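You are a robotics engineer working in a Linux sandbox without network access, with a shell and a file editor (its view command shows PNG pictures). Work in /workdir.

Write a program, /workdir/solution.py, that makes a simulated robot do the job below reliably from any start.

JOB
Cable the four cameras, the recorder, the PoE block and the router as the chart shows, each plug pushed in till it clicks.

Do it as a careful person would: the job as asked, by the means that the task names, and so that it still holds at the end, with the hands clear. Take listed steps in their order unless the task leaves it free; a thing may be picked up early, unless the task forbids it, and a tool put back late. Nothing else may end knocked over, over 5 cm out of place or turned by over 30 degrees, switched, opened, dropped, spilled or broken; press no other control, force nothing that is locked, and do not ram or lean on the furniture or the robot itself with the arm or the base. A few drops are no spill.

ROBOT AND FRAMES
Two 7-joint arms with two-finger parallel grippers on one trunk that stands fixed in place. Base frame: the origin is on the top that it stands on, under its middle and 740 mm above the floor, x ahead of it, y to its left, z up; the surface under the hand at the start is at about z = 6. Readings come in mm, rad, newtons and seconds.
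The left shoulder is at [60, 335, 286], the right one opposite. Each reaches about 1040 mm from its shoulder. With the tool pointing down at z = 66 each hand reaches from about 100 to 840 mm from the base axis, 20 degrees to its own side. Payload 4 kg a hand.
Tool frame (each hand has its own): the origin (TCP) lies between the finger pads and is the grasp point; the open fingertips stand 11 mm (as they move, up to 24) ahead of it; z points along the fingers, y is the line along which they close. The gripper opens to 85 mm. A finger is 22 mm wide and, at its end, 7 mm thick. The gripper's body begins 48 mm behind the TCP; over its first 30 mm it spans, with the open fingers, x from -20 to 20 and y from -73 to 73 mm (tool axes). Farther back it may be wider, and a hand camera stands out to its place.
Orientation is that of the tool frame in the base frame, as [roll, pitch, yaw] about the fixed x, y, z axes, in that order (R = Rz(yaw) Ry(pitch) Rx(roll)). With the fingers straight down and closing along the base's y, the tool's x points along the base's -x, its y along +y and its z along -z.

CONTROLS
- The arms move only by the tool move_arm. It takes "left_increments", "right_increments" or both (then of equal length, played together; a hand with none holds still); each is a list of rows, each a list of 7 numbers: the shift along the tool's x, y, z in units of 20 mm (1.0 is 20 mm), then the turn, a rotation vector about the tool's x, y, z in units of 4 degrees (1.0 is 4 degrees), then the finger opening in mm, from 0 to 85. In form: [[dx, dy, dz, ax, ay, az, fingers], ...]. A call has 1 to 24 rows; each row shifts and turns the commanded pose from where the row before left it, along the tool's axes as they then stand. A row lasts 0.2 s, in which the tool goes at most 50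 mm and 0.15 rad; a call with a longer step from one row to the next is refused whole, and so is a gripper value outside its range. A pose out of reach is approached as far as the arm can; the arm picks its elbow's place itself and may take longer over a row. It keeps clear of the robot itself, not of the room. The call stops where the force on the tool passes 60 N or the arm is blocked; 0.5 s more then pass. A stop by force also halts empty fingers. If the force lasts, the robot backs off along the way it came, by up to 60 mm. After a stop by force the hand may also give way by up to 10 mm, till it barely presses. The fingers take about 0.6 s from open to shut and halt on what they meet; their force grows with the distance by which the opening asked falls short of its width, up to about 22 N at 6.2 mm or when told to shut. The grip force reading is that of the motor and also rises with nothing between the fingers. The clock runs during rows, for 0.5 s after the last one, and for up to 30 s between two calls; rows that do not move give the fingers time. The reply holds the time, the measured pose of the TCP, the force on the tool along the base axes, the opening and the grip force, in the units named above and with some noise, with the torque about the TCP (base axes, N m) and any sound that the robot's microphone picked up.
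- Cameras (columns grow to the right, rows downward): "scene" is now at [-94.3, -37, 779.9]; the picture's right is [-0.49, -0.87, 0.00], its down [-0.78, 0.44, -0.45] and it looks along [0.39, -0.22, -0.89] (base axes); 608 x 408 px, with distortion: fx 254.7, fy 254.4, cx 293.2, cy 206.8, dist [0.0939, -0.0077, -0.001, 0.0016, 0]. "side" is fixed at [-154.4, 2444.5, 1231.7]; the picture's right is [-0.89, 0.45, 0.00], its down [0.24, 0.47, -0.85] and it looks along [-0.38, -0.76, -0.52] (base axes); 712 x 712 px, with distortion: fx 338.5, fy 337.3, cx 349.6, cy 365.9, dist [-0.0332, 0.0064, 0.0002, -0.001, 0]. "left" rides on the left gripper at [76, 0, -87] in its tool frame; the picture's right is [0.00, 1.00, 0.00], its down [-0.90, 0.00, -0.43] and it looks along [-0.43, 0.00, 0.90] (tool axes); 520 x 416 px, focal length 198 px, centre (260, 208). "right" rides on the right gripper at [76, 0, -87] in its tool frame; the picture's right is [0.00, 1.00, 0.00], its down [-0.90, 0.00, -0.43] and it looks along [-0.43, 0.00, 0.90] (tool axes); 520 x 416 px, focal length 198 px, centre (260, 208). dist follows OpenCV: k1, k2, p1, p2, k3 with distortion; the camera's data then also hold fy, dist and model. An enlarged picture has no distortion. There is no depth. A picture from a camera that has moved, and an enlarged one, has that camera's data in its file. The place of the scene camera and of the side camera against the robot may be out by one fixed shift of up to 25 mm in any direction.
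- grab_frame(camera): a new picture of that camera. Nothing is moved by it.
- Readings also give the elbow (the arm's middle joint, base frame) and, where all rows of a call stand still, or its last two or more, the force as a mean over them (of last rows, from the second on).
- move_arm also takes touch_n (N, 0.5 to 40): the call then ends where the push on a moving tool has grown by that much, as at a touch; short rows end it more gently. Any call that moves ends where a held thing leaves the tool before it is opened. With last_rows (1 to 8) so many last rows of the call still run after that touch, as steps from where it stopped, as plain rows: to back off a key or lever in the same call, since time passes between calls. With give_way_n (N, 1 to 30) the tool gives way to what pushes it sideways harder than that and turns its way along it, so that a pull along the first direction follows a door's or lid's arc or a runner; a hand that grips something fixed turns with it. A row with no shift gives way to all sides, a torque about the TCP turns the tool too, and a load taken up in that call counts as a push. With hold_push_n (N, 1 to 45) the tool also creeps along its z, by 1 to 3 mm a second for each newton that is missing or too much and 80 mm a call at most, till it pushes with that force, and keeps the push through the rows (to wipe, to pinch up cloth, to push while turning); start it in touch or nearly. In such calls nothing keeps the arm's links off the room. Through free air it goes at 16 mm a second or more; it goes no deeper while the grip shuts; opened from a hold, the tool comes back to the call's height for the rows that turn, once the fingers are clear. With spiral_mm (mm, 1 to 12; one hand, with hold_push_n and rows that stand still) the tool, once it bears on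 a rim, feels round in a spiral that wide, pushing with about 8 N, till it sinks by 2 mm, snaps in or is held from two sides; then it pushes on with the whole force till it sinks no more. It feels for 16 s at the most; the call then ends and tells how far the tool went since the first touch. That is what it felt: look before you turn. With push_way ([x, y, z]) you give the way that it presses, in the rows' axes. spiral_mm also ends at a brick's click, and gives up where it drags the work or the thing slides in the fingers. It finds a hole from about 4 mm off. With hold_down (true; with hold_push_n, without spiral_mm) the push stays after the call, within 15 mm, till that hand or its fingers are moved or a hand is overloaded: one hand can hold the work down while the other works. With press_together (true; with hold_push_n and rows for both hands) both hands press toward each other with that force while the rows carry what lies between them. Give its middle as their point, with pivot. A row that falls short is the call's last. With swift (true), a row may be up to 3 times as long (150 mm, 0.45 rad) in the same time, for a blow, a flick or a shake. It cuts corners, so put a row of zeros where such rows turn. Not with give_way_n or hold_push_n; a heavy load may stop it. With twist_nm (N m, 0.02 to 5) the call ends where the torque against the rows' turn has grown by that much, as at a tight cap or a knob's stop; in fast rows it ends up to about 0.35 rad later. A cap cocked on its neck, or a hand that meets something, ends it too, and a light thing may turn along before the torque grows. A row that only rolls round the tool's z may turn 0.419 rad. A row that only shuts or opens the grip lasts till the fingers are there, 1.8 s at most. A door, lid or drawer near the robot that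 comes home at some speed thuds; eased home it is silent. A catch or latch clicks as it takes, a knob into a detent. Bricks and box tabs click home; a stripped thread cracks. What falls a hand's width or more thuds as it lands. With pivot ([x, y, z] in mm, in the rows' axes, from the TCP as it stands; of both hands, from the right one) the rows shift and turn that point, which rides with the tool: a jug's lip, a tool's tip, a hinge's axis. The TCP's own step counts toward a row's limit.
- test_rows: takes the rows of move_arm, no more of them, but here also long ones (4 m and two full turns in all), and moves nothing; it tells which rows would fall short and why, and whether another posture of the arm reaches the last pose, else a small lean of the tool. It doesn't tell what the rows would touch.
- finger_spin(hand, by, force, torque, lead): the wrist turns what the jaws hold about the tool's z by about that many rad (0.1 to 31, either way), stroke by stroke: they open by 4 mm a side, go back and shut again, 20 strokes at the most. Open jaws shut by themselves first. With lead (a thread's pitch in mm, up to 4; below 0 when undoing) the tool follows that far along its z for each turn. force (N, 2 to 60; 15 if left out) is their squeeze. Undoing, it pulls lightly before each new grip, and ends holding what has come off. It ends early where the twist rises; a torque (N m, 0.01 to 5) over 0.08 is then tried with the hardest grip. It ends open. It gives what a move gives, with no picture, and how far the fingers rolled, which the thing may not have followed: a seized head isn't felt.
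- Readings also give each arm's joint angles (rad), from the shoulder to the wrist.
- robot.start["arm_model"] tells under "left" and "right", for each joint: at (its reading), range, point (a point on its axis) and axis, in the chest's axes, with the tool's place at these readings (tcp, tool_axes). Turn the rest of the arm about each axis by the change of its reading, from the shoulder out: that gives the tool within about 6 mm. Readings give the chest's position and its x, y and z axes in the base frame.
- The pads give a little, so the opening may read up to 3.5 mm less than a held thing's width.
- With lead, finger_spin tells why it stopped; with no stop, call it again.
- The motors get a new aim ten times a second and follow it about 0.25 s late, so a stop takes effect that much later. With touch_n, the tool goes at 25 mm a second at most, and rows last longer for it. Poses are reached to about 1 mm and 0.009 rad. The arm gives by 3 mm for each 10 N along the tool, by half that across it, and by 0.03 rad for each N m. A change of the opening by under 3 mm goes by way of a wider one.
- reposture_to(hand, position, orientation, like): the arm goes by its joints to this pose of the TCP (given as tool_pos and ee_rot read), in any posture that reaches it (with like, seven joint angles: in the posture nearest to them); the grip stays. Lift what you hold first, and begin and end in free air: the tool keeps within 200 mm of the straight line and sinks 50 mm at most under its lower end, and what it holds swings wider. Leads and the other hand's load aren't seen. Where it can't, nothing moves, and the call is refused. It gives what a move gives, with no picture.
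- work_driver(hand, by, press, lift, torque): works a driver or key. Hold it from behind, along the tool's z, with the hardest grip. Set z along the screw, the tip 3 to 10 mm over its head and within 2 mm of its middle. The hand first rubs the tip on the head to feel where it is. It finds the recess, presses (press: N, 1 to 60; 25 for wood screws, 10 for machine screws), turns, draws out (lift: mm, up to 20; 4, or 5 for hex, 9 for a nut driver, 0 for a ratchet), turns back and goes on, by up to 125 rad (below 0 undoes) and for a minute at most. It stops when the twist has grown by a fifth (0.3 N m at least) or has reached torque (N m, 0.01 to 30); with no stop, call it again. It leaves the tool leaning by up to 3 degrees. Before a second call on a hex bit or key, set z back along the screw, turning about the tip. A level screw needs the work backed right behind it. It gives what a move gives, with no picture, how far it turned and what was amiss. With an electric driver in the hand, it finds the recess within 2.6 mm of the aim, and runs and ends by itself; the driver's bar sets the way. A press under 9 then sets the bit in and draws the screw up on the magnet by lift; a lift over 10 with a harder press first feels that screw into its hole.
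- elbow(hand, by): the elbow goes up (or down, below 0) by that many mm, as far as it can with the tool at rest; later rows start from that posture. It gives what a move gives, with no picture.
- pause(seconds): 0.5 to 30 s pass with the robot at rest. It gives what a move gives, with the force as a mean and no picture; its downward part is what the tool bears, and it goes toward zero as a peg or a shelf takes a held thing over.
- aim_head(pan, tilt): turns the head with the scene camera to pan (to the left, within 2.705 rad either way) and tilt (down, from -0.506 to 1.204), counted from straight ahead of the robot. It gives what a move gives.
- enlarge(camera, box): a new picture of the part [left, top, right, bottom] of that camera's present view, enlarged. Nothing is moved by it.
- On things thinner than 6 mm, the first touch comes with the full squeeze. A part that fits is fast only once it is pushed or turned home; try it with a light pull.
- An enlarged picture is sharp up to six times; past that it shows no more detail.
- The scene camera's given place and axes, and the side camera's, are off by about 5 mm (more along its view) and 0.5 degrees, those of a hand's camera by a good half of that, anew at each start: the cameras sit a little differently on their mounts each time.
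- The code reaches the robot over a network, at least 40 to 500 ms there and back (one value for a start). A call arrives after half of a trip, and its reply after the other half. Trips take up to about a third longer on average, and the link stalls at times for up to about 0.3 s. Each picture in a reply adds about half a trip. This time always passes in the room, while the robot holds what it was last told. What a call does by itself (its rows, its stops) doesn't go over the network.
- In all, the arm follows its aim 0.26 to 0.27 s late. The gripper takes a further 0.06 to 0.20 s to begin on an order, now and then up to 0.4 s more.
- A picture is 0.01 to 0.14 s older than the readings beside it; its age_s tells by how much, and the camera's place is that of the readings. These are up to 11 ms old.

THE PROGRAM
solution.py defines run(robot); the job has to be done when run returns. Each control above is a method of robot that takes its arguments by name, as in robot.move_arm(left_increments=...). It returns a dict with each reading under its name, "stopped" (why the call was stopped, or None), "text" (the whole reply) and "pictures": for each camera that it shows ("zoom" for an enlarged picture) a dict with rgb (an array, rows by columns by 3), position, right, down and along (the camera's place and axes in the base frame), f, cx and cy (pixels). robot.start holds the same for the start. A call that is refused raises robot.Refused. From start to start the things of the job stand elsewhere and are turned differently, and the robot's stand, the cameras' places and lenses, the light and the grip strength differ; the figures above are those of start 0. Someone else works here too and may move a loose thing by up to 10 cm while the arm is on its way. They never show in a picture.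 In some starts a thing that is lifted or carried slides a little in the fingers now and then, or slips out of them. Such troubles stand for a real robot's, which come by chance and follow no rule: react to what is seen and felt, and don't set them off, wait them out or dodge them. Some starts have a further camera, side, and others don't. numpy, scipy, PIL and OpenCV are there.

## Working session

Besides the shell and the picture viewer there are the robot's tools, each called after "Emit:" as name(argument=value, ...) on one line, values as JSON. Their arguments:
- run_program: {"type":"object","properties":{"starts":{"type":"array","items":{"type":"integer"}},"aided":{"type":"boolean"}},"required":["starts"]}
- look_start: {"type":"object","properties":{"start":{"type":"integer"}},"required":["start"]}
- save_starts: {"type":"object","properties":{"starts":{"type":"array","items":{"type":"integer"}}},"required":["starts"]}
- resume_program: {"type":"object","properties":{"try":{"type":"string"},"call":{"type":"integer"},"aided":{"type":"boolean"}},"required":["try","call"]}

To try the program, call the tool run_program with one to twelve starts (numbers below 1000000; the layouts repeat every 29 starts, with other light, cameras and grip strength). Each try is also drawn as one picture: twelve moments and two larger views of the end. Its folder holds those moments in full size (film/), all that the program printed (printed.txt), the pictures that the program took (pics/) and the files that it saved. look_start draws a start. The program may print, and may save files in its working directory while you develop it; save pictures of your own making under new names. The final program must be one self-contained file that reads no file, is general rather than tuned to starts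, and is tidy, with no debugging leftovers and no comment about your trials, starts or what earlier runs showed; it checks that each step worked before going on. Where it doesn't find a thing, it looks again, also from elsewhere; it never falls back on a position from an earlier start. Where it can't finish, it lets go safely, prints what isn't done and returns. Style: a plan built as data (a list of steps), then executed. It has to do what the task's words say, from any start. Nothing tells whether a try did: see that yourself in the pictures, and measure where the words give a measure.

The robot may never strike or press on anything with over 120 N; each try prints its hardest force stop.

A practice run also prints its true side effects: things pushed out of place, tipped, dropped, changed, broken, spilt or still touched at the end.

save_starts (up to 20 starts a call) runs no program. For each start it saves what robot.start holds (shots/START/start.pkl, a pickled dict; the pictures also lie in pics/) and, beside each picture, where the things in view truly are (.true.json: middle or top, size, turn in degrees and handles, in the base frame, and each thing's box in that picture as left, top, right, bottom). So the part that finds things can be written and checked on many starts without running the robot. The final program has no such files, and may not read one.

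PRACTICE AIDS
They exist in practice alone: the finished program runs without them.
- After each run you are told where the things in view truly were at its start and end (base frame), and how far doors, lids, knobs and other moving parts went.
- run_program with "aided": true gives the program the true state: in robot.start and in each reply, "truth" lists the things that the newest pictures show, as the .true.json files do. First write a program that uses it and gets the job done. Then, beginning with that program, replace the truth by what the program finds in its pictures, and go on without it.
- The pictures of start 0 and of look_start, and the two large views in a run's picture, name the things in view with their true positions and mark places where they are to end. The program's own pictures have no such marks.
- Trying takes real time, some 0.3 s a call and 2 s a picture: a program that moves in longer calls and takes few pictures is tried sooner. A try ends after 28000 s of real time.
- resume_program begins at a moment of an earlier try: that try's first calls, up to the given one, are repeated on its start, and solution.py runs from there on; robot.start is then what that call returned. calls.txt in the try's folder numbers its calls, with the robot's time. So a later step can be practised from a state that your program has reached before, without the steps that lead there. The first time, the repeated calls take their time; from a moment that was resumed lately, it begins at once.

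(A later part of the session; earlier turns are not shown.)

```bash
cd /workdir; cat src/d_arm.py src/f_holds.py
```

```text
# ---------------------------------------------------------------- the arms

FRAME, FOCAL = np.array([520, 416]), 198.2
HAND_BALLS = np.array([[76, 0, -87, 25], [-30, 0, -120, 25], [45, 0, -165, 25], [0, 0, -125, 40],
                       [0, 38, -55, 22], [0, -38, -55, 22], [0, 20, -20, 15], [0, -20, -20, 15],
                       [0, 10, 10, 11], [0, -10, 10, 11]], float)
LINK_MARGINS = np.interp(np.arange(17), (5, 10), (28, 0))   # the elbow's place is less sure than the wrist's
MAST_BALLS = np.array([[-z / 9, 0, z, 45] for z in range(0, 800, 60)], float)


def link_balls(*joints):
    """Balls (x, y, z, radius) along the links from joint to joint."""
    joints = np.broadcast_arrays(*joints)
    points = np.concatenate([np.linspace(a, b, 7, axis=-2)[..., 1:, :] for a, b in zip(joints, joints[1:])], -2)
    return np.concatenate([points, np.full_like(points[..., :1], 46)], -1)


def hand_balls(tool):
    return np.column_stack([tool(HAND_BALLS[:, :3]), HAND_BALLS[:, 3]])


def gap_between(balls, others):
    """The least gap from each set of balls to the others."""
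    gaps = (cdist(balls[..., :3].reshape(-1, 3), others[:, :3]) - others[:, 3]).min(1)
    return (gaps.reshape(balls.shape[:-1]) - balls[..., 3]).min(-1)


def shoulder_freedom(q):
    """Where this is small, the elbow is hard to foresee."""
    return np.hypot(np.sin(q[..., 1]), np.cos(q[..., 2]))


def stations_of(route):
    return [route[0], *(step for start, goal in zip(route, route[1:]) for step in start.towards(goal, 40, 7))]


STEERING, NO_WAY = 1.5, 1e4   # the costs of swinging the elbow aside, and of what cannot be done


def tolls(rooms, least):
    """The cost of postures with those kinds of room."""
    return (10 * np.exp(-np.maximum(rooms, -10) / 6) + NO_WAY * (rooms < least)).sum(0)


class Course:
    """For each posture that an arm can have at each station of its way, what the rest of the way costs."""

    def __init__(self, arm, stations, other, joints=None):
        postures, elbows = arm.chain.postures(stations)
        self.stations, self.postures = stations, postures.reshape(len(stations), -1, 7)
        rooms = arm.rooms(postures, elbows, stations, other).reshape(-1, *self.postures.shape[:2])
        least = 5 if joints is None else np.minimum(-10, rooms[:, :1, self.nearest(0, joints), None] - 3)
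        own_costs = tolls(rooms, least) + np.tile(0.2 * SWIVELS ** 2 + 30 * (SWIVELS / SWIVELS[-1]) ** 16, 4)
        own_costs += 5 * ndimage.gaussian_filter1d((own_costs >= NO_WAY) * 1.0, 1.5)   # the elbow may stray a little
        apart = np.abs(np.subtract.outer(*[np.arange(rooms.shape[2])] * 2))
        steering = STEERING * (apart > 0) + 0.05 * apart
        self.leeway, self.costs, self.aims = rooms[0], np.zeros_like(own_costs), np.zeros(own_costs.shape, int)
        next_postures, next_costs = self.postures[-1], 6 * own_costs[-1]   # the arm stays a while at the end
        for i in reversed(range(len(stations))):
            jumps, barred = cdist(self.postures[i], next_postures), own_costs[i] >= NO_WAY
            breaks = (np.abs(np.diff(self.postures[i], axis=0)).max(1) > 1) | barred[1:] | barred[:-1]
            parts = np.cumsum(np.append(0, breaks | (stations[i].p[2] < 80)))
            options = next_costs[jumps.argmin(1)] + NO_WAY * (jumps.min(1) > 1.2) + steering + NO_WAY * (parts[:, None] != parts)
            self.aims[i], self.costs[i] = options.argmin(1), own_costs[i] + options.min(1)
            next_postures, next_costs = self.postures[i], self.costs[i]

    def nearest(self, index, q):
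        return np.linalg.norm(self.postures[index] - q, axis=1).argmin()

    def cost(self, q):
        return self.costs[0, self.nearest(0, q)]

    def beginnings(self):
        """The best posture to begin in, for each branch."""
        best = self.costs[0].reshape(4, -1).argmin(1) + np.arange(4) * len(SWIVELS)
        return self.postures[0, best[self.costs[0, best] < NO_WAY]]

    def steering(self, q):
        """The postures by which the elbow is to be swung aside before the arm sets out."""
        now = self.nearest(0, q)
        aim = self.aims[0, now]
        return self.postures[0, np.linspace(now, aim, 1 + (abs(aim - now) + 4) // 5).round().astype(int)[1:]]

    def free_run(self, chain, q, last):
        """The station up to which the elbow can be left to itself."""
        doubt = -10
        for index in range(1, last + 1):
            q = chain.follow(q, self.stations[index])
            now = self.nearest(index, q)
            doubt += 4 if shoulder_freedom(q) > 0.45 else 20
            strays = np.abs(self.postures[index, now] - q).max() > 0.3
            if strays or self.costs[index, now] >= NO_WAY or self.leeway[index, now] < doubt:
                return max(1, index - 1)
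            if self.aims[index, now] != now:
                return index
        return last


class Arm:
    def __init__(self, cell, name):
        self.cell, self.name = cell, name
        self.chain = Chain(cell.reply['arm_model'][name], np.array(cell.reply['chest position']))
        self.side = np.sign(self.chain.shoulder[1])
        self.opening = float(np.clip(self.reading('opening'), 0, 85))
        self.correction, self.shift = Pose(), np.zeros(3)
        self.other, self.parked = None, False
        self.rest = (350, 480, 380) if self.side > 0 else (370, -330, 380)
        self.row = None        # the row's pose by this arm's readings
        self.load = None       # the pose of what it holds, in the tool's frame
        self.aim = self.pose   # the commanded pose; the hand lands a little off it, anew with each move

    def reading(self, what):
        return np.array(self.cell.reply[f'{self.name}_{what}'], float)

    @property
    def pose(self):
        return Pose(self.reading('tool_pos'), Rotation.from_euler('xyz', self.reading('ee_rot')).as_matrix())

    @property
    def joints(self):
        return self.reading('joint angles')

    def body(self, q=None):
        points, _, tool = self.chain.forward(self.joints if q is None else q)
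        return np.vstack([link_balls(*points[1:6:2], tool(-165 * Z)), hand_balls(tool)])

    # ------------------------------------------------------------ planning

    def pedestal(self):
        return np.array([[*self.chain.shoulder[:2], z, 48] for z in range(40, 300, 60)])

    def rooms(self, q, elbows, tools, other):
        """The room (mm) of postures: of links and hand to the surroundings and to the robot, and in the joints."""
        wrists, flanges = (np.array([[tool(-back * Z)] for tool in tools]) for back in (self.chain.lengths[2], 165))
        links = link_balls(self.chain.shoulder, elbows, wrists, flanges)[:, None, :, 1:]
        hands = np.array([[[hand_balls(tool)]] for tool in tools])
        fixed, row = np.vstack([MAST_BALLS, self.other.pedestal(), other]), self.cell.row
        gaps = [FAR if row is None else (room_at(row.inverse()(balls[..., :3])) - balls[..., 3] - margin).min(-1)
                for balls, margin in ((links, LINK_MARGINS), (hands, 0))]
        ends = np.minimum(q - self.chain.low, self.chain.high - q) * [200, 200, 200, 500, 200, 200, 200]
        return np.array(np.broadcast_arrays(
            gaps[0], 40 + 10 * gaps[1],
            np.minimum(gap_between(links, fixed), gap_between(hands, fixed)) - 10,
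            np.minimum(gap_between(links[..., -7:, :], self.pedestal()), gap_between(hands, self.pedestal())) - 10,
            ends.min(-1) - 15, np.minimum(8 + 50 * shoulder_freedom(q), 12 + 80 * np.abs(q[..., 5]))))

    def course(self, route):
        """The course from where the arm is."""
        return Course(self, stations_of([self.aim, *route]), self.other.body(), self.joints)

    def can(self, route):
        """Whether the arm has room for the route, once the other one is out of the way."""
        at_rest = self.other.chain.postures([hand_at(self.other.rest)])[0][0, 0, len(SWIVELS) // 2]
        return len(Course(self, stations_of(route), self.other.body(None if self.other.parked else at_rest)).beginnings()) > 0

    def swing(self, goal):
        """The postures on the way to the goal by the joints, and the elbow's places and the tool's poses in them."""
        postures = np.linspace(self.joints, goal, 3 + int(np.abs(goal - self.joints).max() * 6))[1:]
        states = [self.chain.forward(q) for q in postures]
        return postures, np.array([points[3] for points, _, _ in states]), [tool for _, _, tool in states]

    def swing_cost(self, goal):
        postures, elbows, tools = self.swing(goal)
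        rooms = self.rooms(postures[:, None, None], elbows[:, None], tools, self.other.body())[:4]
        return tolls(rooms, 0).sum() + NO_WAY * any(tool.p[2] < 110 for tool in tools) + 3 + 1.5 * np.abs(goal - self.joints).max()

    # ------------------------------------------------------------ moving

    def move(self, *route, mm=40, rest=0, opening=None, **options):
        """Goes along the route in straight lines, mm to a row, and rests for some rows; tells if it got there."""
        self.opening, self.parked = self.opening if opening is None else float(opening), False
        poses, rows, stopped = [self.aim], [], None
        for start, goal in zip((self.aim, *route), route):
            for step in start.towards(goal, mm, min(7.0, max(2.0, mm / 4))):
                change = poses[-1].inverse() * step
                shift = np.round(change.p / 20, 2)   # the robot takes rows to two decimals
                swing = np.round(np.degrees(Rotation.from_matrix(change.R).as_rotvec()) / 4, 2)
                rows.append([*shift.tolist(), *swing.tolist(), self.opening])
                poses.append(poses[-1] * Pose(shift * 20, Rotation.from_rotvec(np.radians(swing * 4)).as_matrix()))
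        rows += [[0.0] * 6 + [self.opening]] * rest
        for first in range(0, len(rows), 24):
            stopped = self.cell.call('move_arm', **{f'{self.name}_increments': rows[first:first + 24]}, **options)['stopped']
            if stopped:
                note('   stopped', self.name, re.sub(r'.*hand.: |the |tool |\(.*?\)', '', stopped)[:150], self.pose, self.reading('contact_force'))  #dev
                break
        self.aim = poses[-1]
        if stopped:
            row = re.search(r'row (\d+)', stopped)
            row = first + int(row[1]) if row else len(poses)
            touched = 'asked' in stopped and row < len(poses)
            self.aim = poses[row - 1].nearest_towards(poses[row], self.pose) if touched else self.pose
        if route:
            off = self.aim.inverse() * self.pose
            self.aim = self.aim.between(self.pose, 0.2 if np.linalg.norm(off.p) < 2.5 and angle_of(off.R) < 1.5 else 1)
        if stopped and 'left the tool' in stopped:
            self.load = None
            raise Trouble(f'the {self.name} hand lost what it held')
        if not stopped and np.linalg.norm(self.pose.p - poses[-1].p) >= 12: note('   SHORT', self.name, poses[-1], self.pose, self.joints)  #dev
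        return not stopped and np.linalg.norm(self.pose.p - poses[-1].p) < 12

    def nudge(self, *route, force, mm=20, opening=None):
        """Goes slowly along the route till it meets that force; tells whether it got to the end."""
        return self.move(*route, mm=mm, opening=opening, touch_n=force)

    def grip(self, opening, rows=4):
        self.move(opening=opening, rest=rows)
        return float(self.reading('opening'))

    def steer(self, route, then=(), **options):
        """Goes along the route, swinging the elbow aside where it lacks room for that or for what comes then."""
        stations, beyond = stations_of([self.aim, *route])[1:], stations_of([route[-1], *then])[1:]
        while True:
            course = Course(self, [self.aim, *stations, *beyond], self.other.body(), self.joints)
            if course.cost(self.joints) >= NO_WAY:
                raise Trouble(f'the {self.name} arm has no room for its way')
            for q in course.steering(self.joints):
                self.reposture(course.stations[0], q)
                note('   steered', self.name, q, self.joints - q)  #dev
            if not stations:
                return True
            count = course.free_run(self.chain, self.joints, len(stations))
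            if not self.move(*stations[:count], **options):
                return False
            if course.leeway[count, course.nearest(count, self.joints)] < 15: note('   LEEWAY', course.leeway[count, course.nearest(count, self.joints)], self.joints)  #dev
            stations = stations[count:]

    def travel(self, *route, then=(), opening=None):
        """Goes through free air along the route, in a posture that also suits the poses that come then."""
        course = self.course([*route, *then])
        cost = course.cost(self.joints)
        note('   travel', self.name, route[-1], 'cost', cost)  #dev
        if cost > min(course.costs[0].min() + 15, 100):
            route = self.change_posture(route, then, min(cost, NO_WAY))
        if not self.steer(route, then, mm=41, rest=1, opening=opening):
            raise Trouble(f'the {self.name} hand did not get where it was sent')

    def change_posture(self, route, then, cost):
        """Takes a posture that costs less, over the route's start or high up, if there is one; gives the route that is left."""
        first = next((i for i, pose in enumerate(route) if np.linalg.norm((pose.p - self.aim.p)[:2]) > 3), len(route) - 1)
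        aloft, risen = (470, 200 * self.side, 420), self.aim.at_height(max(self.aim.p[2], 140))
        starts = [route[first].at_height(max(route[first].p[2], z)) for z in (140, 280)] + [Pose(aloft, route[first].R)]
        courses = [Course(self, stations_of([start, *route[first:], *then]), self.other.body()) for start in starts]
        choices = [(course.cost(q), q) for course in courses for q in course.beginnings()]
        for by_aloft in (False, True):
            if not any(rest + (40 if by_aloft else 8) < cost for rest, _ in choices):
                break
            self.steer(self.way_to(aloft) if by_aloft else [risen], mm=41)
            total, q = min(((rest + self.swing_cost(q), q) for rest, q in choices), key=lambda choice: choice[0])
            if total < min(cost, NO_WAY if by_aloft else min(rest for rest, _ in choices) + 40):
                note('   reposture', self.name, q, by_aloft, total)  #dev
                self.swing_to(q)
                return route[first:]
        return route

    def reposture(self, pose, q):
        self.cell.call('reposture_to', hand=self.name, position=pose.p.tolist(), like=q.tolist(),
                       orientation=Rotation.from_matrix(pose.R).as_euler('xyz').tolist())
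        self.aim, self.parked = self.pose, False

    def swing_to(self, q, splits=3):
        """Goes to the posture by the joints, in parts where the robot refuses the whole."""
        tools, half = self.swing(q)[2], (self.joints + q) / 2
        path = np.array([tool.p for tool in tools])
        chord = np.linspace(self.pose.p, path[-1], len(path) + 1)[1:]
        if not splits:
            return self.reposture(tools[-1], q)
        if np.linalg.norm(path - chord, axis=1).max() < 170 and path[:, 2].min() > chord[:, 2].min() - 40:
            with suppress(Trouble):
                return self.reposture(tools[-1], q)
        self.swing_to(half, splits - 1)
        self.swing_to(q, splits - 1)

    def way_to(self, point):
        """The easiest route up and to the point, with the fingers down."""
        risen, heading = self.aim.at_height(max(self.aim.p[2], 150)), wrapped(self.aim.heading + 180)
        routes = [[risen, hand_at(point, heading)] for heading in (0, -45, 45, -90, 90, heading)]
        return min(routes, key=lambda route: self.course(route).cost(self.joints))

    def park(self):
        """Goes up and out to its own side."""
        if not self.parked:
            self.travel(*self.way_to(self.rest))
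            self.parked = True

    # ------------------------------------------------------------ looking

    def view(self, picture):
        return View(picture, float(self.reading('opening')), self.correction, self.shift)

    def look(self, target, width):
        """An enlarged picture that spans about width (mm) at the target."""
        seen = (self.pose * CAMERA * self.correction).inverse()(target)
        half = np.clip(width / np.linalg.norm(seen) * FOCAL / FRAME[0], 1 / 6, 1) * FRAME / 2
        middle = np.clip(seen[:2] / max(seen[2], 1.0) * FOCAL + FRAME / 2, half, FRAME - half)
        box = np.round(np.concatenate([middle - half, middle + half])).astype(int).tolist()
        return self.view(self.cell.call('enlarge', camera=self.name, box=box)['pictures']['zoom'])

    def learn_camera(self):
        """Looks at the recorder from several sides to learn how the camera sits, and where the row is."""
        row = self.cell.row
        middle = row(RECORDER_MARKS[[0, -1]].mean(0))
        poses = [hand_at(middle + offset, heading, lean) for offset, heading, lean in (
            ((40, 80, 110), 0, 0), ((20, 0, 75), -45, 0), ((10, 0, 95), 0, 14), ((20, 0, 75), 45, 0), ((40, -80, 110), 0, 0))]
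        self.travel(self.pose.at_height(max(self.pose.p[2], 220)), poses[0].at_height(220), then=poses, opening=85)
        views, offsets = [], []
        for pose in poses:
            self.travel(pose)
            views.append(self.look(middle, 215))
            keep(views[-1], f'{self.name}_cal')  #dev
            offsets.append((self.pose * CAMERA).p - views[-1].given.p)
        self.shift = np.mean(offsets, 0)
        self.correction, self.row = calibrate([View(view.picture, 85, shift=self.shift) for view in views], row)
        self.cell.row = self.row


# ---------------------------------------------------------------- holding things

# The hand's pose in the thing's frame, the thing's width, how much higher the fingers may grip it, and the entries.
Grip = namedtuple('Grip', 'hold width slack entries')
# How awkward a way in is, the opening on the way down, and the poses through which the hand then slides to its hold.
Entry = namedtuple('Entry', 'cost opening slide', defaults=[()])

HOLDER_LEAN, JOIN_LEAN = -32, 27   # the hands that join a socket and a plug lean away from each other
LOW = 0.8                          # the height of the fingertips over the bench


def tips_at(point, lean, width):
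    """The hand's pose when its fingers, shut on that width, end over the point and reach down to it."""
    return hand_at(point, 0, lean).moved(z=11 * abs(np.sin(np.radians(lean)))).ahead(z=-fingertips(width))


def plug_hold(lean):
    """The hand's pose in a plug's frame: as low as the bench allows, and just clear of a port's face."""
    front = np.clip(5.5 + 29 * np.tan(np.radians(lean)), -1, 2.5 + max(lean, 0) / 27)
    return tips_at((front - 11 * np.cos(np.radians(lean)), 0, LOW - 5), lean, 13)


def socket_hold(lean):
    """The hand's pose in a socket's frame; all leans share the spot on which the pads press."""
    return hand_at((14, 0, 17 - SOCKET_AXIS), 0, lean).ahead(z=6.5 - fingertips(21))


def lean_of(load):
    return np.degrees(np.arctan2(load.R[2, 0], -load.R[0, 0]))


def lying(plug):
    """A plug's pose as it is gripped: flat on the bench, unless it plainly lies on something or its cable does."""
    dip = np.clip(plug.angles[1], -5, 25) * (abs(plug.angles[1]) > 5)
    return Pose.at(plug.p, plug.heading, dip).at_height(max(plug.p[2] if plug.p[2] > 7 else 5, 4 + dip / 3))


def boot_grip(scene, plug, colour, lean):
    """A grip on the plug's boot, from above or, where that is crowded, by sliding up along its cable."""
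    def crowding(place, opening, weight):
        tip, finger = opening / 2 + 8, opening / 2 + 15
        return sum(share * scene.covered(place, (-12.5, 12.5), y, but=colour) for inner, outer, share in
                   ((opening / 2 - 2, tip, weight), (tip, finger, 1 / 60)) for y in ((inner, outer), (1 - outer, 1 - inner)))

    plug, hold = lying(plug), plug_hold(lean)
    tips = hold([0, 0, fingertips(13)])
    buried = scene.covered(plug, (-17, 2), (-5, 6), but=colour) / 7
    weight = 1 / 50 if plug.p[2] > 7 else 1 / 10   # a raised plug is gripped above what it lies on
    above = min(Entry((28 - opening) / 8 + 2 * buried + crowding(plug.ahead(tips[0]), opening, weight), opening)
                for opening in (28, 23, 19))
    places = scene.trace(colour, plug)[:14]
    slide = [plug.inverse() * place * tips_at((0, 0, LOW - 5), lean, 13) for place in places]
    crossed = np.cumsum([scene.covered(place, (-2, 3), (-7, 8), but=colour) for place in places]) / 40
    entries = [Entry(2 + buried + index / 7 + crossed[index] + crowding(places[index], 11, 1 / 10), 11, slide[index::-2])
               for index in range(1, len(places), 2)]
    entries = [above, *sorted(entries, key=lambda entry: entry.cost)[:2]]
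    return Grip(hold, 13, max(2, 1.3 - tips[2]), sorted(entries, key=lambda entry: entry.cost))


def cable_grip(scene, plug, colour, lean):
    """A grip on the cable behind the plug, where it lies most free; None if the cable doesn't show."""
    def crowding(entry):
        index, place = entry
        return index + scene.covered(place, (-14, 15), (-16, 17), but=colour)

    places = scene.trace(colour, plug)[2:]
    if not places:
        return None
    _, place = min(enumerate(places), key=crowding)
    return Grip(lying(plug).inverse() * place.at_height(0) * tips_at((0, 0, LOW), lean, 5), 5, 2.5, [Entry(0, 16)])


def reach_in(arm, thing, grip, entry):
    """Brings the fingers to both sides of a thing; tells whether they got there."""
    start, *slide = [thing * pose for pose in (*entry.slide, grip.hold)]
    if not (arm.nudge(start.moved(z=32), start.moved(z=16), force=5, opening=entry.opening) and arm.nudge(start, force=3, mm=2.5)):
        note('touched', arm.pose.p - start.p)  #dev
        arm.move(arm.pose.moved(z=1.2))
    higher = max(0, arm.aim.p[2] - start.p[2])
    if higher > grip.slack or not slide:
        return higher <= grip.slack
    arm.grip(grip.width + 7, 3)
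    arm.nudge(*(pose.moved(z=higher) for pose in slide), force=5, mm=5)
    note('slid in', arm.pose.p - slide[-1].p, arm.reading('contact_force'))  #dev
    keep(arm.look(thing.p, 110), 'slid')  #dev
    return np.linalg.norm(arm.pose.p - slide[-1].moved(z=higher).p) < 4.5


def take(arm, thing, grip, shut=0):
    """Gets the fingers to a thing and shuts them on it."""
    for entry in grip.entries:
        note('entry', entry.cost, entry.opening, len(entry.slide))  #dev
        if reach_in(arm, thing, grip, entry):
            break
        arm.nudge(arm.aim.at_height((thing * grip.hold).p[2] + 32), force=8)
    else:
        raise Trouble("something lay in the fingers' way")
    width = arm.grip(shut, 5)
    note('take', arm.name, width, arm.pose.p - (thing * grip.hold).p, arm.reading('contact_force'))  #dev
    if not -2.5 < width - grip.width < grip.width / 5 + 1:
        raise Trouble('the fingers did not shut on the thing as they should')
    arm.load = arm.pose.inverse() * thing


def pick_up(arm, scene, plug, colour, grip):
    """Takes a plug just off the bench, first drawing it out from under any lead that lies across its nose."""
    take(arm, lying(plug), grip)
    drawn = lying(plug).ahead(-28 * (scene.covered(plug, (0, 30), (-9, 10), but=colour) > 12))
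    carry(arm, [drawn.moved(z=2), drawn.moved(z=25)])


def see_held(arm, colour):
    """Measures how the plug sits in the fingers, and makes sure that it can go into a port like that."""
    pattern, lean = held_pattern(colour), lean_of(arm.load)
    expected = arm.pose * Pose(arm.load.p * (1, 0, 1), hand_at((0, 0, 0), 0, lean).R.T)
    view = arm.look(expected([8, 0, 0]), 85)
    keep(view, 'held_' + colour, load=(arm.load.p, arm.load.R))  #dev
    pose, score = pattern.fit([view], expected, (7, 1.5, 2, 0, 12, 3), (1.2, 0.6))
    pose, share = pattern.refine([view], pose, expected, (3, 1, 1.5, 1, 8, 2))
    ray = expected(8 * X) - view.camera.p
    pose = pose.moved(*0.75 * ray * (ray @ (expected(8 * X) - pose(8 * X))) / (ray @ ray))   # one view hardly tells distance
    front = (pose.inverse() * arm.pose)([[-11, 0, fingertips(13)], [-11, 0, fingertips(13) - 30]])[:, 0].max()
    note('held', colour, expected.inverse() * pose, score, share, 'front', front)  #dev
    if share < 0.25 or front > TIP - SEATED - 0.5 or not 11 < arm.reading('opening') < 15.5:
        raise Trouble(f'the {colour} plug does not sit well in the fingers')
    arm.load = arm.pose.inverse() * pose
    return view


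def carry(arm, way, then=None):
    """Takes what the hand holds along the way, pulling only lightly; a long way names the poses that come then."""
    route, later = ([pose * arm.load.inverse() for pose in poses] for poses in (way, then or ()))
    if not (arm.nudge(*route, force=9) if then is None else arm.steer(route, later, mm=21, touch_n=9)):
        raise Trouble('a cable was caught on its way')


def rise(arm):
    """Lifts an empty hand clear, backing out of any cable that it has caught."""
    start = arm.aim
    for x, y in ((0, 0), (30, 0), (-30, 30), (-30, -30)):
        if arm.nudge(start.moved(x, y), start.moved(x, y).at_height(max(start.p[2], 150)), force=8):
            return
        arm.nudge(start, force=8, opening=40)


def put_down(arm, height):
    """Lowers what the hand holds until it rests; gives the height at which it does."""
    def lowered(z):
        return arm.aim.moved(z=min(0, z - (arm.pose * arm.load).p[2]))

    if arm.nudge(lowered(height + 14), force=5):
        arm.nudge(lowered(height - 1), force=2.5, mm=2.5)
    return (arm.pose * arm.load).p[2]


def let_go(arm):
    arm.grip(min(85, max(arm.opening, arm.reading('opening') + 9)))
    arm.load = None
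    arm.nudge(arm.aim.moved(z=45), force=8)


# ---------------------------------------------------------------- pushing a plug in

class Port:
    """An opening for a plug; that of a held socket goes with the hand that holds it."""

    def __init__(self, pose, holder=None):
        self.holder, self.place = holder, holder.pose.inverse() * pose if holder else pose

    @property
    def pose(self):
        return self.holder.pose * self.place if self.holder else self.place


def tip_in(arm, port):
    return (port.pose.inverse() * arm.pose * arm.load)(TIP * X)


def tip_to(arm, port, depth, y=0.0, z=0.0):
    return port.pose.ahead(depth - TIP, y, z) * arm.load.inverse()


def poke(arm, port, y, z, clicks):
    """Pushes the plug lightly against that spot of the port; tells whether it is in and has locked."""
    tip = tip_in(arm, port)
    clear = np.clip(tip[0], -4.5, 0) - 2.5
    way = [tip_to(arm, port, clear, *tip[1:]), tip_to(arm, port, clear, y, z)]
    if port.holder:   # a stop by force would make the holder give way, so the arms' own give limits this push
        arm.move(*way, tip_to(arm, port, 4, y, z), mm=2.5, rest=3)
        note('probe', np.array([y, z]), tip_in(arm, port), arm.reading('contact_force'), port.holder.reading('contact_force'))  #dev
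        way = []
    if way or port.pose.R[:, 0] @ arm.reading('contact_force') > -4.5:
        arm.nudge(*way, tip_to(arm, port, SEATED + 4, y, z), force=7, mm=1.5)
        note('poke', np.array([y, z]), tip_in(arm, port), arm.reading('contact_force'), arm.cell.clicks - clicks)  #dev
    if not 11 < arm.reading('opening') < 15.5:
        raise Trouble('the plug slipped from the fingers')
    if tip_in(arm, port)[0] > 4 and arm.cell.clicks == clicks:
        arm.nudge(tip_to(arm, port, SEATED + 6, y, z), force=13, mm=1.5)
        note('harder', tip_in(arm, port), arm.reading('contact_force'), arm.cell.clicks - clicks)  #dev
    depth, clicked = tip_in(arm, port)[0], arm.cell.clicks > clicks
    if clicked and depth > SEATED - 4:
        return True
    if (clicked or depth > 4) and not arm.nudge(tip_to(arm, port, depth - 14, y, z), force=8, mm=1.5):
        note('holds', tip_in(arm, port), arm.reading('contact_force'), arm.cell.clicks - clicks)  #dev
        arm.nudge(tip_to(arm, port, depth, y, z), force=12, mm=1.5)
        return clicked or depth > SEATED - 2.5
    return False


def push_in(arm, sight):
    """Tries the spots where the hole most likely is, till the plug clicks; sight() looks and gives the port."""
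    steps, clicks = np.arange(-4, 4.1, 0.2), arm.cell.clicks
    y, z = np.meshgrid(steps, steps, indexing='ij')
    likely, untried = (1 + (y / 1.0) ** 2 + (z / 1.6) ** 2) ** -2.5, np.ones_like(y)
    for _ in range(4):
        port = sight()
        for _ in range(7):
            best = ndimage.gaussian_filter(likely * untried, 2.5).argmax()
            if poke(arm, port, y.flat[best], z.flat[best], clicks):
                return
            _, hit_y, hit_z = tip_in(arm, port)
            untried *= 1 - 0.92 * np.exp(-((y - hit_y) / 0.65) ** 4 - ((z - hit_z) / 0.65) ** 4)
        untried **= 0.6
        arm.nudge(tip_to(arm, port, -10), force=8, mm=4)
    raise Trouble('the plug did not click')
```

```bash
cd /workdir; sed -n 1,400p src/g_job.py
```

```text
# ---------------------------------------------------------------- the robot at its bench

# The chart: each lead's colour and its two ports, the left one first.
CHART = {'white': ('camera A', 'recorder PoE 1'),
         'orange': ('camera C', 'recorder PoE 3'),
         'red': ('camera B', 'recorder PoE 2'),
         'black': ('recorder LAN', 'router 1'),
         'pink': ('PoE block 1', 'camera D'),
         'purple': ('router 2', 'PoE block uplink')}

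SURVEY_X = -130                             # how far before the row the leads lie as a rule
TILES = [(SURVEY_X, y) for y in (-430, -160, 110)]   # three views along the row show the whole bench
LOOSE = 17.5                                # an opening at which a held socket can swivel in the fingers
STANDBY = Pose.at((-150, -30, 75), dip=20)  # where a plug waits while its socket is being taken hold of


def socket_place(name, y):
    """Where a socket lies at that y along the row, as far forward as its cable reaches."""
    return np.array([FEET - np.sqrt(CABLE ** 2 - (y - SOCKETS[name]) ** 2), y, SOCKET_AXIS])


def place_of(port):
    return socket_place(port, (87 + SOCKETS[port]) / 2) if port in SOCKETS else np.array(PORTS[port], float)


class Cell:
    """The robot, what it last reported, and which ports have their plugs."""

    def __init__(self, robot):
        self.robot, self.reply, self.row, self.clicks, self.seated = robot, robot.start, None, 0, set()
        LOG[:] = [self]  #dev
        self.left, self.right = Arm(self, 'left'), Arm(self, 'right')
        self.left.other, self.right.other = self.right, self.left
        self.sockets = {name: Socket(self, name) for name in SOCKETS}

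    def call(self, control, **arguments):
        if self.reply['time'] > CAP: note('CAP'); raise SystemExit  #dev
        try:
            reply = getattr(self.robot, control)(**arguments)
        except self.robot.Refused as refusal:
            note('   refused', str(refusal)[:200])  #dev
            raise Trouble(f'the robot refused {control}') from refusal
        self.n = getattr(self, "n", 0) + 1  #dev
        if control != 'enlarge': pickle.dump((self.n, control, arguments, {k: v for k, v in reply.items() if k not in ('pictures', 'truth', 'text', 'arm_model')}), open('trace.pkl', 'ab'))  #dev
        if control != 'enlarge':
            self.reply = reply
        if reply.get('heard') not in (None, 'snap'): note('   HEARD', reply.get('heard'))  #dev
        self.clicks += 'snap' in str(reply.get('heard'))
        return reply

    def port(self, name):
        return self.row * Pose(place_of(name))

    def arms_for(self, y):
        """Both arms, the one that suits that y better first."""
        return sorted((self.left, self.right), key=lambda arm: arm.side * (100 - y) + 100 * arm.parked)

    def learn(self):
        """Finds the row of devices, and learns how each hand's camera sits."""
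        arms = self.left, self.right
        for heading in (0, 25, -25):
            if all(arm.row is None for arm in arms):
                self.row = find_row([arm.look(arm.pose([0, 0, 200]), 2000) for arm in arms])
            note('row', self.row)  #dev
            try:
                for arm in arms:
                    if arm.row is None:
                        arm.other.park()
                        arm.learn_camera()
                return
            except Trouble as trouble:
                note('TROUBLE', trouble)  #dev
                for arm in arms:
                    arm.travel(arm.pose.at_height(350), hand_at((450, 200 * arm.side - 50, 350), heading))
        raise Trouble('the recorder was not found')

    def survey(self, spot):
        """Looks down on the bench about that spot before the row."""
        middle = self.row([*np.clip(spot, (-220, -480), (SURVEY_X, 200)), 0])
        arm = self.arms_for(middle[1])[0]
        arm.other.park()
        arm.travel(arm.pose.at_height(max(arm.pose.p[2], 150)), hand_at(middle + (45, 0, 290)), opening=85)
        view = arm.look(middle, 500)
        keep(view, 'survey')  #dev
        return Scene(view, self.row, middle[:2] - (190, 250), middle[:2] + (190, 250), 1.0)

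    def free(self, arm):
        """Puts down what a hand holds, a plug well before the ports, and lifts the hand clear."""
        with suppress(Trouble):
            if arm.load is not None:
                ahead = self.row.inverse()(arm.pose(arm.load.p))[0] + 60
                if arm.reading('opening') < 17 and ahead > 1:
                    arm.nudge(arm.pose.moved(x=-ahead), force=6)
                put_down(arm, 5.5)
        with suppress(Trouble):
            if arm.load is not None or arm.pose.p[2] < 70:
                arm.grip(min(85, max(arm.opening, arm.reading('opening') + 9)))
                arm.load = None
            if arm.pose.p[2] < 140:
                rise(arm)

    def attempt(self, action, *arguments):
        """Tells whether the action worked; if it didn't, the hands let go safely."""
        try:
            action(*arguments)
            return True
        except Trouble as trouble:
            note('TROUBLE', trouble)  #dev
        except Exception: import traceback; note('TROUBLE CRASH', traceback.format_exc()[-600:])  #dev
        self.free(self.right)
        self.free(self.left)
        for arm in (self.left, self.right, self.left):
            if gap_between(self.left.body(), self.right.body()) < 30:
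                with suppress(Trouble):
                    arm.park()
        return False


# ---------------------------------------------------------------- the two kinds of port

def plug_in(cell, arm, colour, name):
    """Pushes the held plug into a device's port."""
    def sight():
        port = arm.row * Pose(PORTS[name])
        arm.move(tip_to(arm, Port(port), -10))
        seen, score = OPENING.fit([see_held(arm, colour)], port, (0, 2.5, 2.5, 0, 0, 0), (1.0, 0.6))
        note('opening', port.inverse() * seen, score)  #dev
        return Port(seen if score > 0.4 else port)

    push_in(arm, sight)
    cell.seated.add(name)
    let_go(arm)


class Socket:
    """A bullet camera's loose socket, which the left hand handles."""

    def __init__(self, cell, name):
        self.cell, self.name, self.holder = cell, name, cell.left
        self.caught = False   # whether a cable is known to hold it back

    def find(self):
        """A view of the socket, its pose, and the other socket's if that shows."""
        arm, row = self.holder, self.cell.row
        for x, y, heading in ((95, 90, 0), (60, 130, -25), (60, 60, 25)):
            arm.travel(arm.pose.at_height(max(arm.pose.p[2], 190)), hand_at(row([x, y, 190]), heading), opening=85)
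            view = arm.look(row([80, 90, 20]), 300)
            keep(view, 'sockets')  #dev
            sockets = find_sockets(view, row)
            if self.name in sockets:
                return view, sockets.pop(self.name), next(iter(sockets.values()), None)
        raise Trouble(f'the socket of {self.name} was not found')

    def place(self, y):
        return self.cell.row * Pose(socket_place(self.name, y))

    def route(self, socket, lean):
        """The hand's way to the socket, and with that to where it is held."""
        hand, place = socket * socket_hold(lean), self.place(87)
        return [hand.ahead(z=-140), hand.ahead(z=-50), hand, hand.moved(z=30), place.moved(z=30) * socket_hold(lean),
                place * socket_hold(lean), place * socket_hold(HOLDER_LEAN + 6)]

    def lean_for(self, socket):
        """A lean at which the hand has room to take the socket, or None."""
        to_row = self.cell.row.inverse()
        if room_at(to_row(socket([(x, y, 15) for x in (3, 25) for y in (-27, 27)]))).min() < 1:
            return None
        leans = (20, 28, 10) if to_row(socket.p)[0] > 125 else (10, 0, 20)
        return next((lean for lean in leans if self.holder.can(self.route(socket, lean))), None)

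    def slide(self, socket):
        """Slides the socket, under the shut fingers' tips, forward and away from the devices beside it."""
        arm, (x, y, _) = self.holder, self.cell.row.inverse()(socket.p)
        lean = 25 * (x > 100)
        top = tips_at(socket(LABEL + 2 * X) + lean / 3 * X, lean, 0)
        way = self.cell.row.R @ np.clip((max(10, min(x - 15, 70)) - x, 87 + np.clip(87 - y, -12, 12) - y, 0), -45, 45)
        arm.travel(top.ahead(z=-110), top.ahead(z=-40), then=[top, top.moved(*way)], opening=0)
        arm.nudge(top.moved(z=12), force=4)
        arm.nudge(top.moved(z=-4), force=3, mm=2.5)
        note('SLIDE', x, y, way, arm.pose.p - top.p)  #dev
        arm.move(arm.aim.moved(*way), mm=3, hold_push_n=4, push_way=(-top.R[2]).tolist())
        note('slid', arm.pose.p - top.p, arm.reading('contact_force'))  #dev
        arm.nudge(arm.pose.ahead(z=-40), force=8)

    def make_room(self):
        """Finds the socket, sliding it till the hand can take it; gives what find does, and the hand's lean."""
        for _ in range(4):
            view, socket, other = self.find()
            lean = self.lean_for(socket)
            if lean is not None:
                return view, socket, other, lean
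            self.slide(socket)
        raise Trouble(f'the hand has no room at the socket of {self.name}')

    def grip(self, socket, other, lean, rolled):
        """A grip from above or, where the other socket lies close by, by sliding in between the two."""
        def crowding(x, opening):
            if other is None:
                return 0
            body = np.abs(socket.inverse()(other(grid((0, 30), (-10, 11)))) - (14 + x) * X)
            return ((body[:, 0] < 13) & (body[:, 1] < opening / 2 + 11)).sum() / 8

        hold, wide = socket_hold(lean), 35 if rolled else 28
        entries = [Entry(crowding(0, wide), wide)]
        for x, opening in ((26, 22), (38, 14), (-27, 14)):
            way = [hold.moved(x), hold.moved(x / 2)]
            if (room_at(self.cell.row.inverse()((socket * way[0])(HAND_BALLS[:, :3]))) - HAND_BALLS[:, 3]).min() > -3:
                entries.append(Entry(2 + (x < 0) + crowding(x, opening), opening, way))
        return Grip(hold, 23 if rolled else 21, 3, sorted(entries, key=lambda entry: entry.cost)[:3])

    def take(self, view, socket, other, lean, shut):
        """Grips the socket after a closer look; gives its pose."""
        arm, route = self.holder, self.route(socket, lean)
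        arm.travel(route[0], then=route[1:], opening=34)
        if not arm.nudge(route[1], force=5):
            raise Trouble(f'the way to the socket of {self.name} is blocked')
        views = [view, arm.look(socket(LABEL), 90)]
        keep(views[1], 'socket')  #dev
        socket, score = SOCKET.fit(views, socket, (6, 4, 8, 40, 15, 10), (1.5, 0.8), 480)
        note('socket near', self.cell.row.inverse() * socket, score, 'lean', lean)  #dev
        if score < 0.4:
            raise Trouble(f'the socket of {self.name} is no longer where it was seen')
        rolled = abs(socket.angles[2]) > 12   # a twisted cable may stand it on an edge
        socket = socket.level().at_height(socket.p[2] if socket.p[2] > SOCKET_AXIS + 2 + 5 * rolled else SOCKET_AXIS)
        take(arm, socket, self.grip(socket, other, lean, rolled), shut)
        arm.load = Pose(arm.load.p * (1, 0, 1), socket_hold(lean).R.T)
        return socket

    def draw_to(self, goal, force):
        """Draws the held socket to the goal, giving its cable slack where that catches; tells whether it got there."""
        for _ in range(3):
            if self.holder.nudge(goal * self.holder.load.inverse(), force=force):
                return True
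            self.holder.nudge(self.holder.pose.moved(x=20), force=10)
        return False

    def check_caught(self):
        """A socket that lies right behind the other one has that one's cable in its opening."""
        self.holder.other.park()
        _, socket, other = self.find()
        self.caught = other is not None and np.linalg.norm(other(45 * X) - socket.p) < 25

    def pull_free(self):
        """Works the held socket off a cable that is caught in its opening."""
        y = 87 + 0.65 * (SOCKETS[self.name] - 87)
        up = self.draw_to(self.cell.row * Pose.at((82, y, 88), dip=20), force=17)
        keep(self.holder.look(self.holder.pose.p, 200), 'raised')  #dev
        self.caught = not self.draw_to(self.place(y).at_height(35), force=17)
        note('PULLED', up, not self.caught)  #dev
        keep(self.holder.look(self.holder.pose.p, 200), 'parted')  #dev

    def set_down(self, scene, colour, other, lift):
        """Lays the held socket flat on the bench, clear of the other one and of the leads."""
        def crowding(y):
            place = self.place(y)
            cost = scene.covered(place, (-45, 30), (-17, 18), but=colour) / 10 + abs(y - place_of(self.name)[1]) / 10
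            if other is not None:
                taken = other(grid((-45 if self.cell.seated & SOCKETS.keys() else 0, 50), (0, 1)))
                cost += 2 * max(0, 34 - cdist(place(grid((-20, 30), (0, 1))), taken).min())
            return cost + max(0, abs(y - 87) - 18) / 3

        arm, choices = self.holder, list(range(57, 118, 6))
        while choices:
            y = min(choices, key=crowding)
            choices = [later for later in choices if abs(later - y) > 15]
            if not self.draw_to(self.place(y).moved(z=lift), force=7):
                self.caught = True
                raise Trouble(f'the cable of {self.name} is caught')
            height = put_down(arm, SOCKET_AXIS)
            note('landed', self.cell.row.inverse() * arm.pose * arm.load, arm.reading('contact_force'))  #dev
            if height < SOCKET_AXIS + 3:
                arm.nudge(arm.aim.moved(y=np.clip(y, 69, 105) - y), force=6, mm=5)
                arm.move(arm.aim.moved(x=5 * (arm.reading('contact_force')[0] > 2.2)), mm=5)
                return
            arm.nudge(arm.aim.moved(z=25), force=8)
        raise Trouble(f'the socket of {self.name} found no flat place')

    def hold(self, scene, colour):
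        """Holds the socket on the bench, facing forward, with the hand leaning out of the plug's way."""
        arm = self.holder
        view, socket, other, lean = self.make_room()
        socket = self.take(view, socket, other, lean, shut=0 if self.caught else LOOSE)
        lift = 4 if any(socket.caught for socket in self.cell.sockets.values() if socket is not self) else 30
        carry(arm, [socket.moved(z=lift + 2)])
        if self.caught:
            self.pull_free()
        self.set_down(scene, colour, other, lift)
        if arm.opening != LOOSE:
            arm.move(arm.aim.moved(x=4), mm=5)
            arm.grip(LOOSE)
        socket = arm.aim * arm.load
        leans = np.linspace(lean_of(arm.load), HOLDER_LEAN, 7)[1:]
        if not arm.nudge(*(socket * socket_hold(lean) for lean in leans), force=12, mm=12):
            raise Trouble(f'the hand could not lean over the socket of {self.name}')
        self.flatten()
        note('pressed', socket.inverse() * arm.pose * socket_hold(HOLDER_LEAN).inverse(), arm.reading('contact_force'))  #dev
        arm.load = arm.pose.inverse() * socket.at_height(SOCKET_AXIS)
        arm.grip(0)
        self.see()

    def flatten(self):
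        """Presses the socket, which has tipped with the hand, flat on the bench."""
        for _ in range(7):
            self.holder.move(self.holder.aim.moved(z=-1.5), mm=1, rest=3)
            note('   press', self.holder.pose.p[2], self.holder.reading('contact_force'))  #dev
            if self.holder.reading('contact_force')[2] > 9:
                break
        self.holder.move(self.holder.aim.moved(z=1.5), mm=1, rest=3)

    def see(self):
        """Measures how the socket lies in the holder's fingers; gives the view."""
        holder = self.holder
        expected = (holder.pose * holder.load).level().at_height(SOCKET_AXIS)
        view = holder.look(expected([-5, 0, 5]), 85)
        keep(view, 'holder', load=(holder.load.p, holder.load.R))  #dev
        socket, score = SOCKET.fit([view], expected, (9, 2, 0, 0, 0, 4), (1.5, 0.7))
        socket, share = SOCKET.refine([view], socket, socket, (3, 3, 0.01, 0.01, 0.01, 2))
        front = (socket.inverse() * holder.pose)([11, 0, fingertips(21)])[0]
        note('socket held', expected.inverse() * socket, score, share, 'front', front)  #dev
        if score < 0.4 or front < -2.5 or not 18.5 < holder.reading('opening') < 23.5:
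            raise Trouble(f'the socket of {self.name} does not sit well in the fingers')
        holder.load = holder.pose.inverse() * socket
        return view

    def sight(self, arm, colour):
        """The socket's port by the plug hand's readings: the holder sees how far it is, the plug hand how high."""
        holder = self.holder
        arm.move(tip_to(arm, Port(holder.pose * holder.load), -9))
        behind, above = see_held(arm, colour), self.see()
        plug, latch = arm.pose * arm.load, with_latch(Pattern(), 1.0)
        seen, score = latch.fit([above], plug, (6, 4, 0, 0, 0, 0), (1.2, 0.6))
        seen, share = latch.refine([above], seen, seen, (3, 3, 0.01, 0.01, 0.01, 0.5))
        note('plug from holder', plug.inverse() * seen, score, share)  #dev
        port = (holder.pose * holder.load).moved(*(plug(TIP * X) - seen(TIP * X)) * (score > 0.3))
        seen, score = NOTCH.fit([behind], port.moved(z=2), (0, 2, 5, 0, 0, 0), (0.8, 0.5))
        note('notch', port.inverse() * seen, score)  #dev
        return Port(seen if score > 0.45 else port, holder)

    def join(self, arm, colour, scene):
        """Pushes the plug that the arm holds into the socket, and lays the two where the other socket has room."""
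        for tries_left in (3, 2, 1, 0):
            try:
                self.hold(scene, colour)
                break
            except Trouble as trouble:
                note('TROUBLE', trouble)  #dev
                if not tries_left:
                    raise
                self.cell.free(self.holder)
        socket = self.holder.pose * self.holder.load
        carry(arm, [socket.ahead(-TIP - 45, 0, 30), socket.ahead(-TIP - 10)])
        push_in(arm, lambda: self.sight(arm, colour))
        self.cell.seated.add(self.name)
        let_go(self.holder)
        rise(self.holder)
        self.holder.park()
        if not SOCKETS.keys() <= self.cell.seated:
            y = self.cell.row.inverse()(socket.p)[1]
            arm.nudge(arm.aim.moved(z=12), arm.aim.moved(x=4, y=(52 if y < 90 else 125) - y, z=12), force=7)
            put_down(arm, SOCKET_AXIS)
        let_go(arm)


# ---------------------------------------------------------------- a lead on its way

HANG = 320   # a lead that is held this high by one plug hangs clear of the bench
PORT_LEANS, RELAY_LEANS = (0, -10, 12), (0, -12, 15, -25, 28, -38)
PLUG_LINE = np.outer([-30, -18, -5, 8], X)

Trip = namedtuple('Trip', 'arm lean lookout way')
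Pick = namedtuple('Pick', 'cost plug port kind trip')   # with no trip to its port, the plug is only laid elsewhere


def side_of(colour, port):
    """On which side of the plug for that port the other one lies: 1 for its left."""
    return -1 if port == CHART[colour][0] else 1


def rest_of(colour, port):
    """Where, in the row's frame, the other plug comes to rest while only that port has its plug."""
    side = side_of(colour, port)
    return Pose.at(place_of(port) + (-52, 123 * side, 0), 20 * side).at_height(5)


def lifted(start, goal):
    """A plug's way when its whole lead goes along, which keeps its shape if it goes straight up and straight down."""
    turned = Pose(start.p, goal.R).moved(x=min(0, goal.p[0] - start.p[0]))
    return [pose.level().at_height(HANG) for pose in (start, turned, goal)] + [goal]


def toppled(start, goal, side):
    """The same for a lead that is held by its cable: that stands on its edge, and is led over to lie on that side."""
    return [*lifted(start, goal.ahead(y=95 * side).at_height(135)), goal.ahead(y=35 * side).at_height(80), goal]


def swung(start, goal, swing):
    """A plug's way low over the bench, turning by swing, and down to the goal."""
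    return [Pose.at(start.p + (goal.p - start.p) * u, start.heading + swing * u, goal.angles[1] * u).at_height(70)
```

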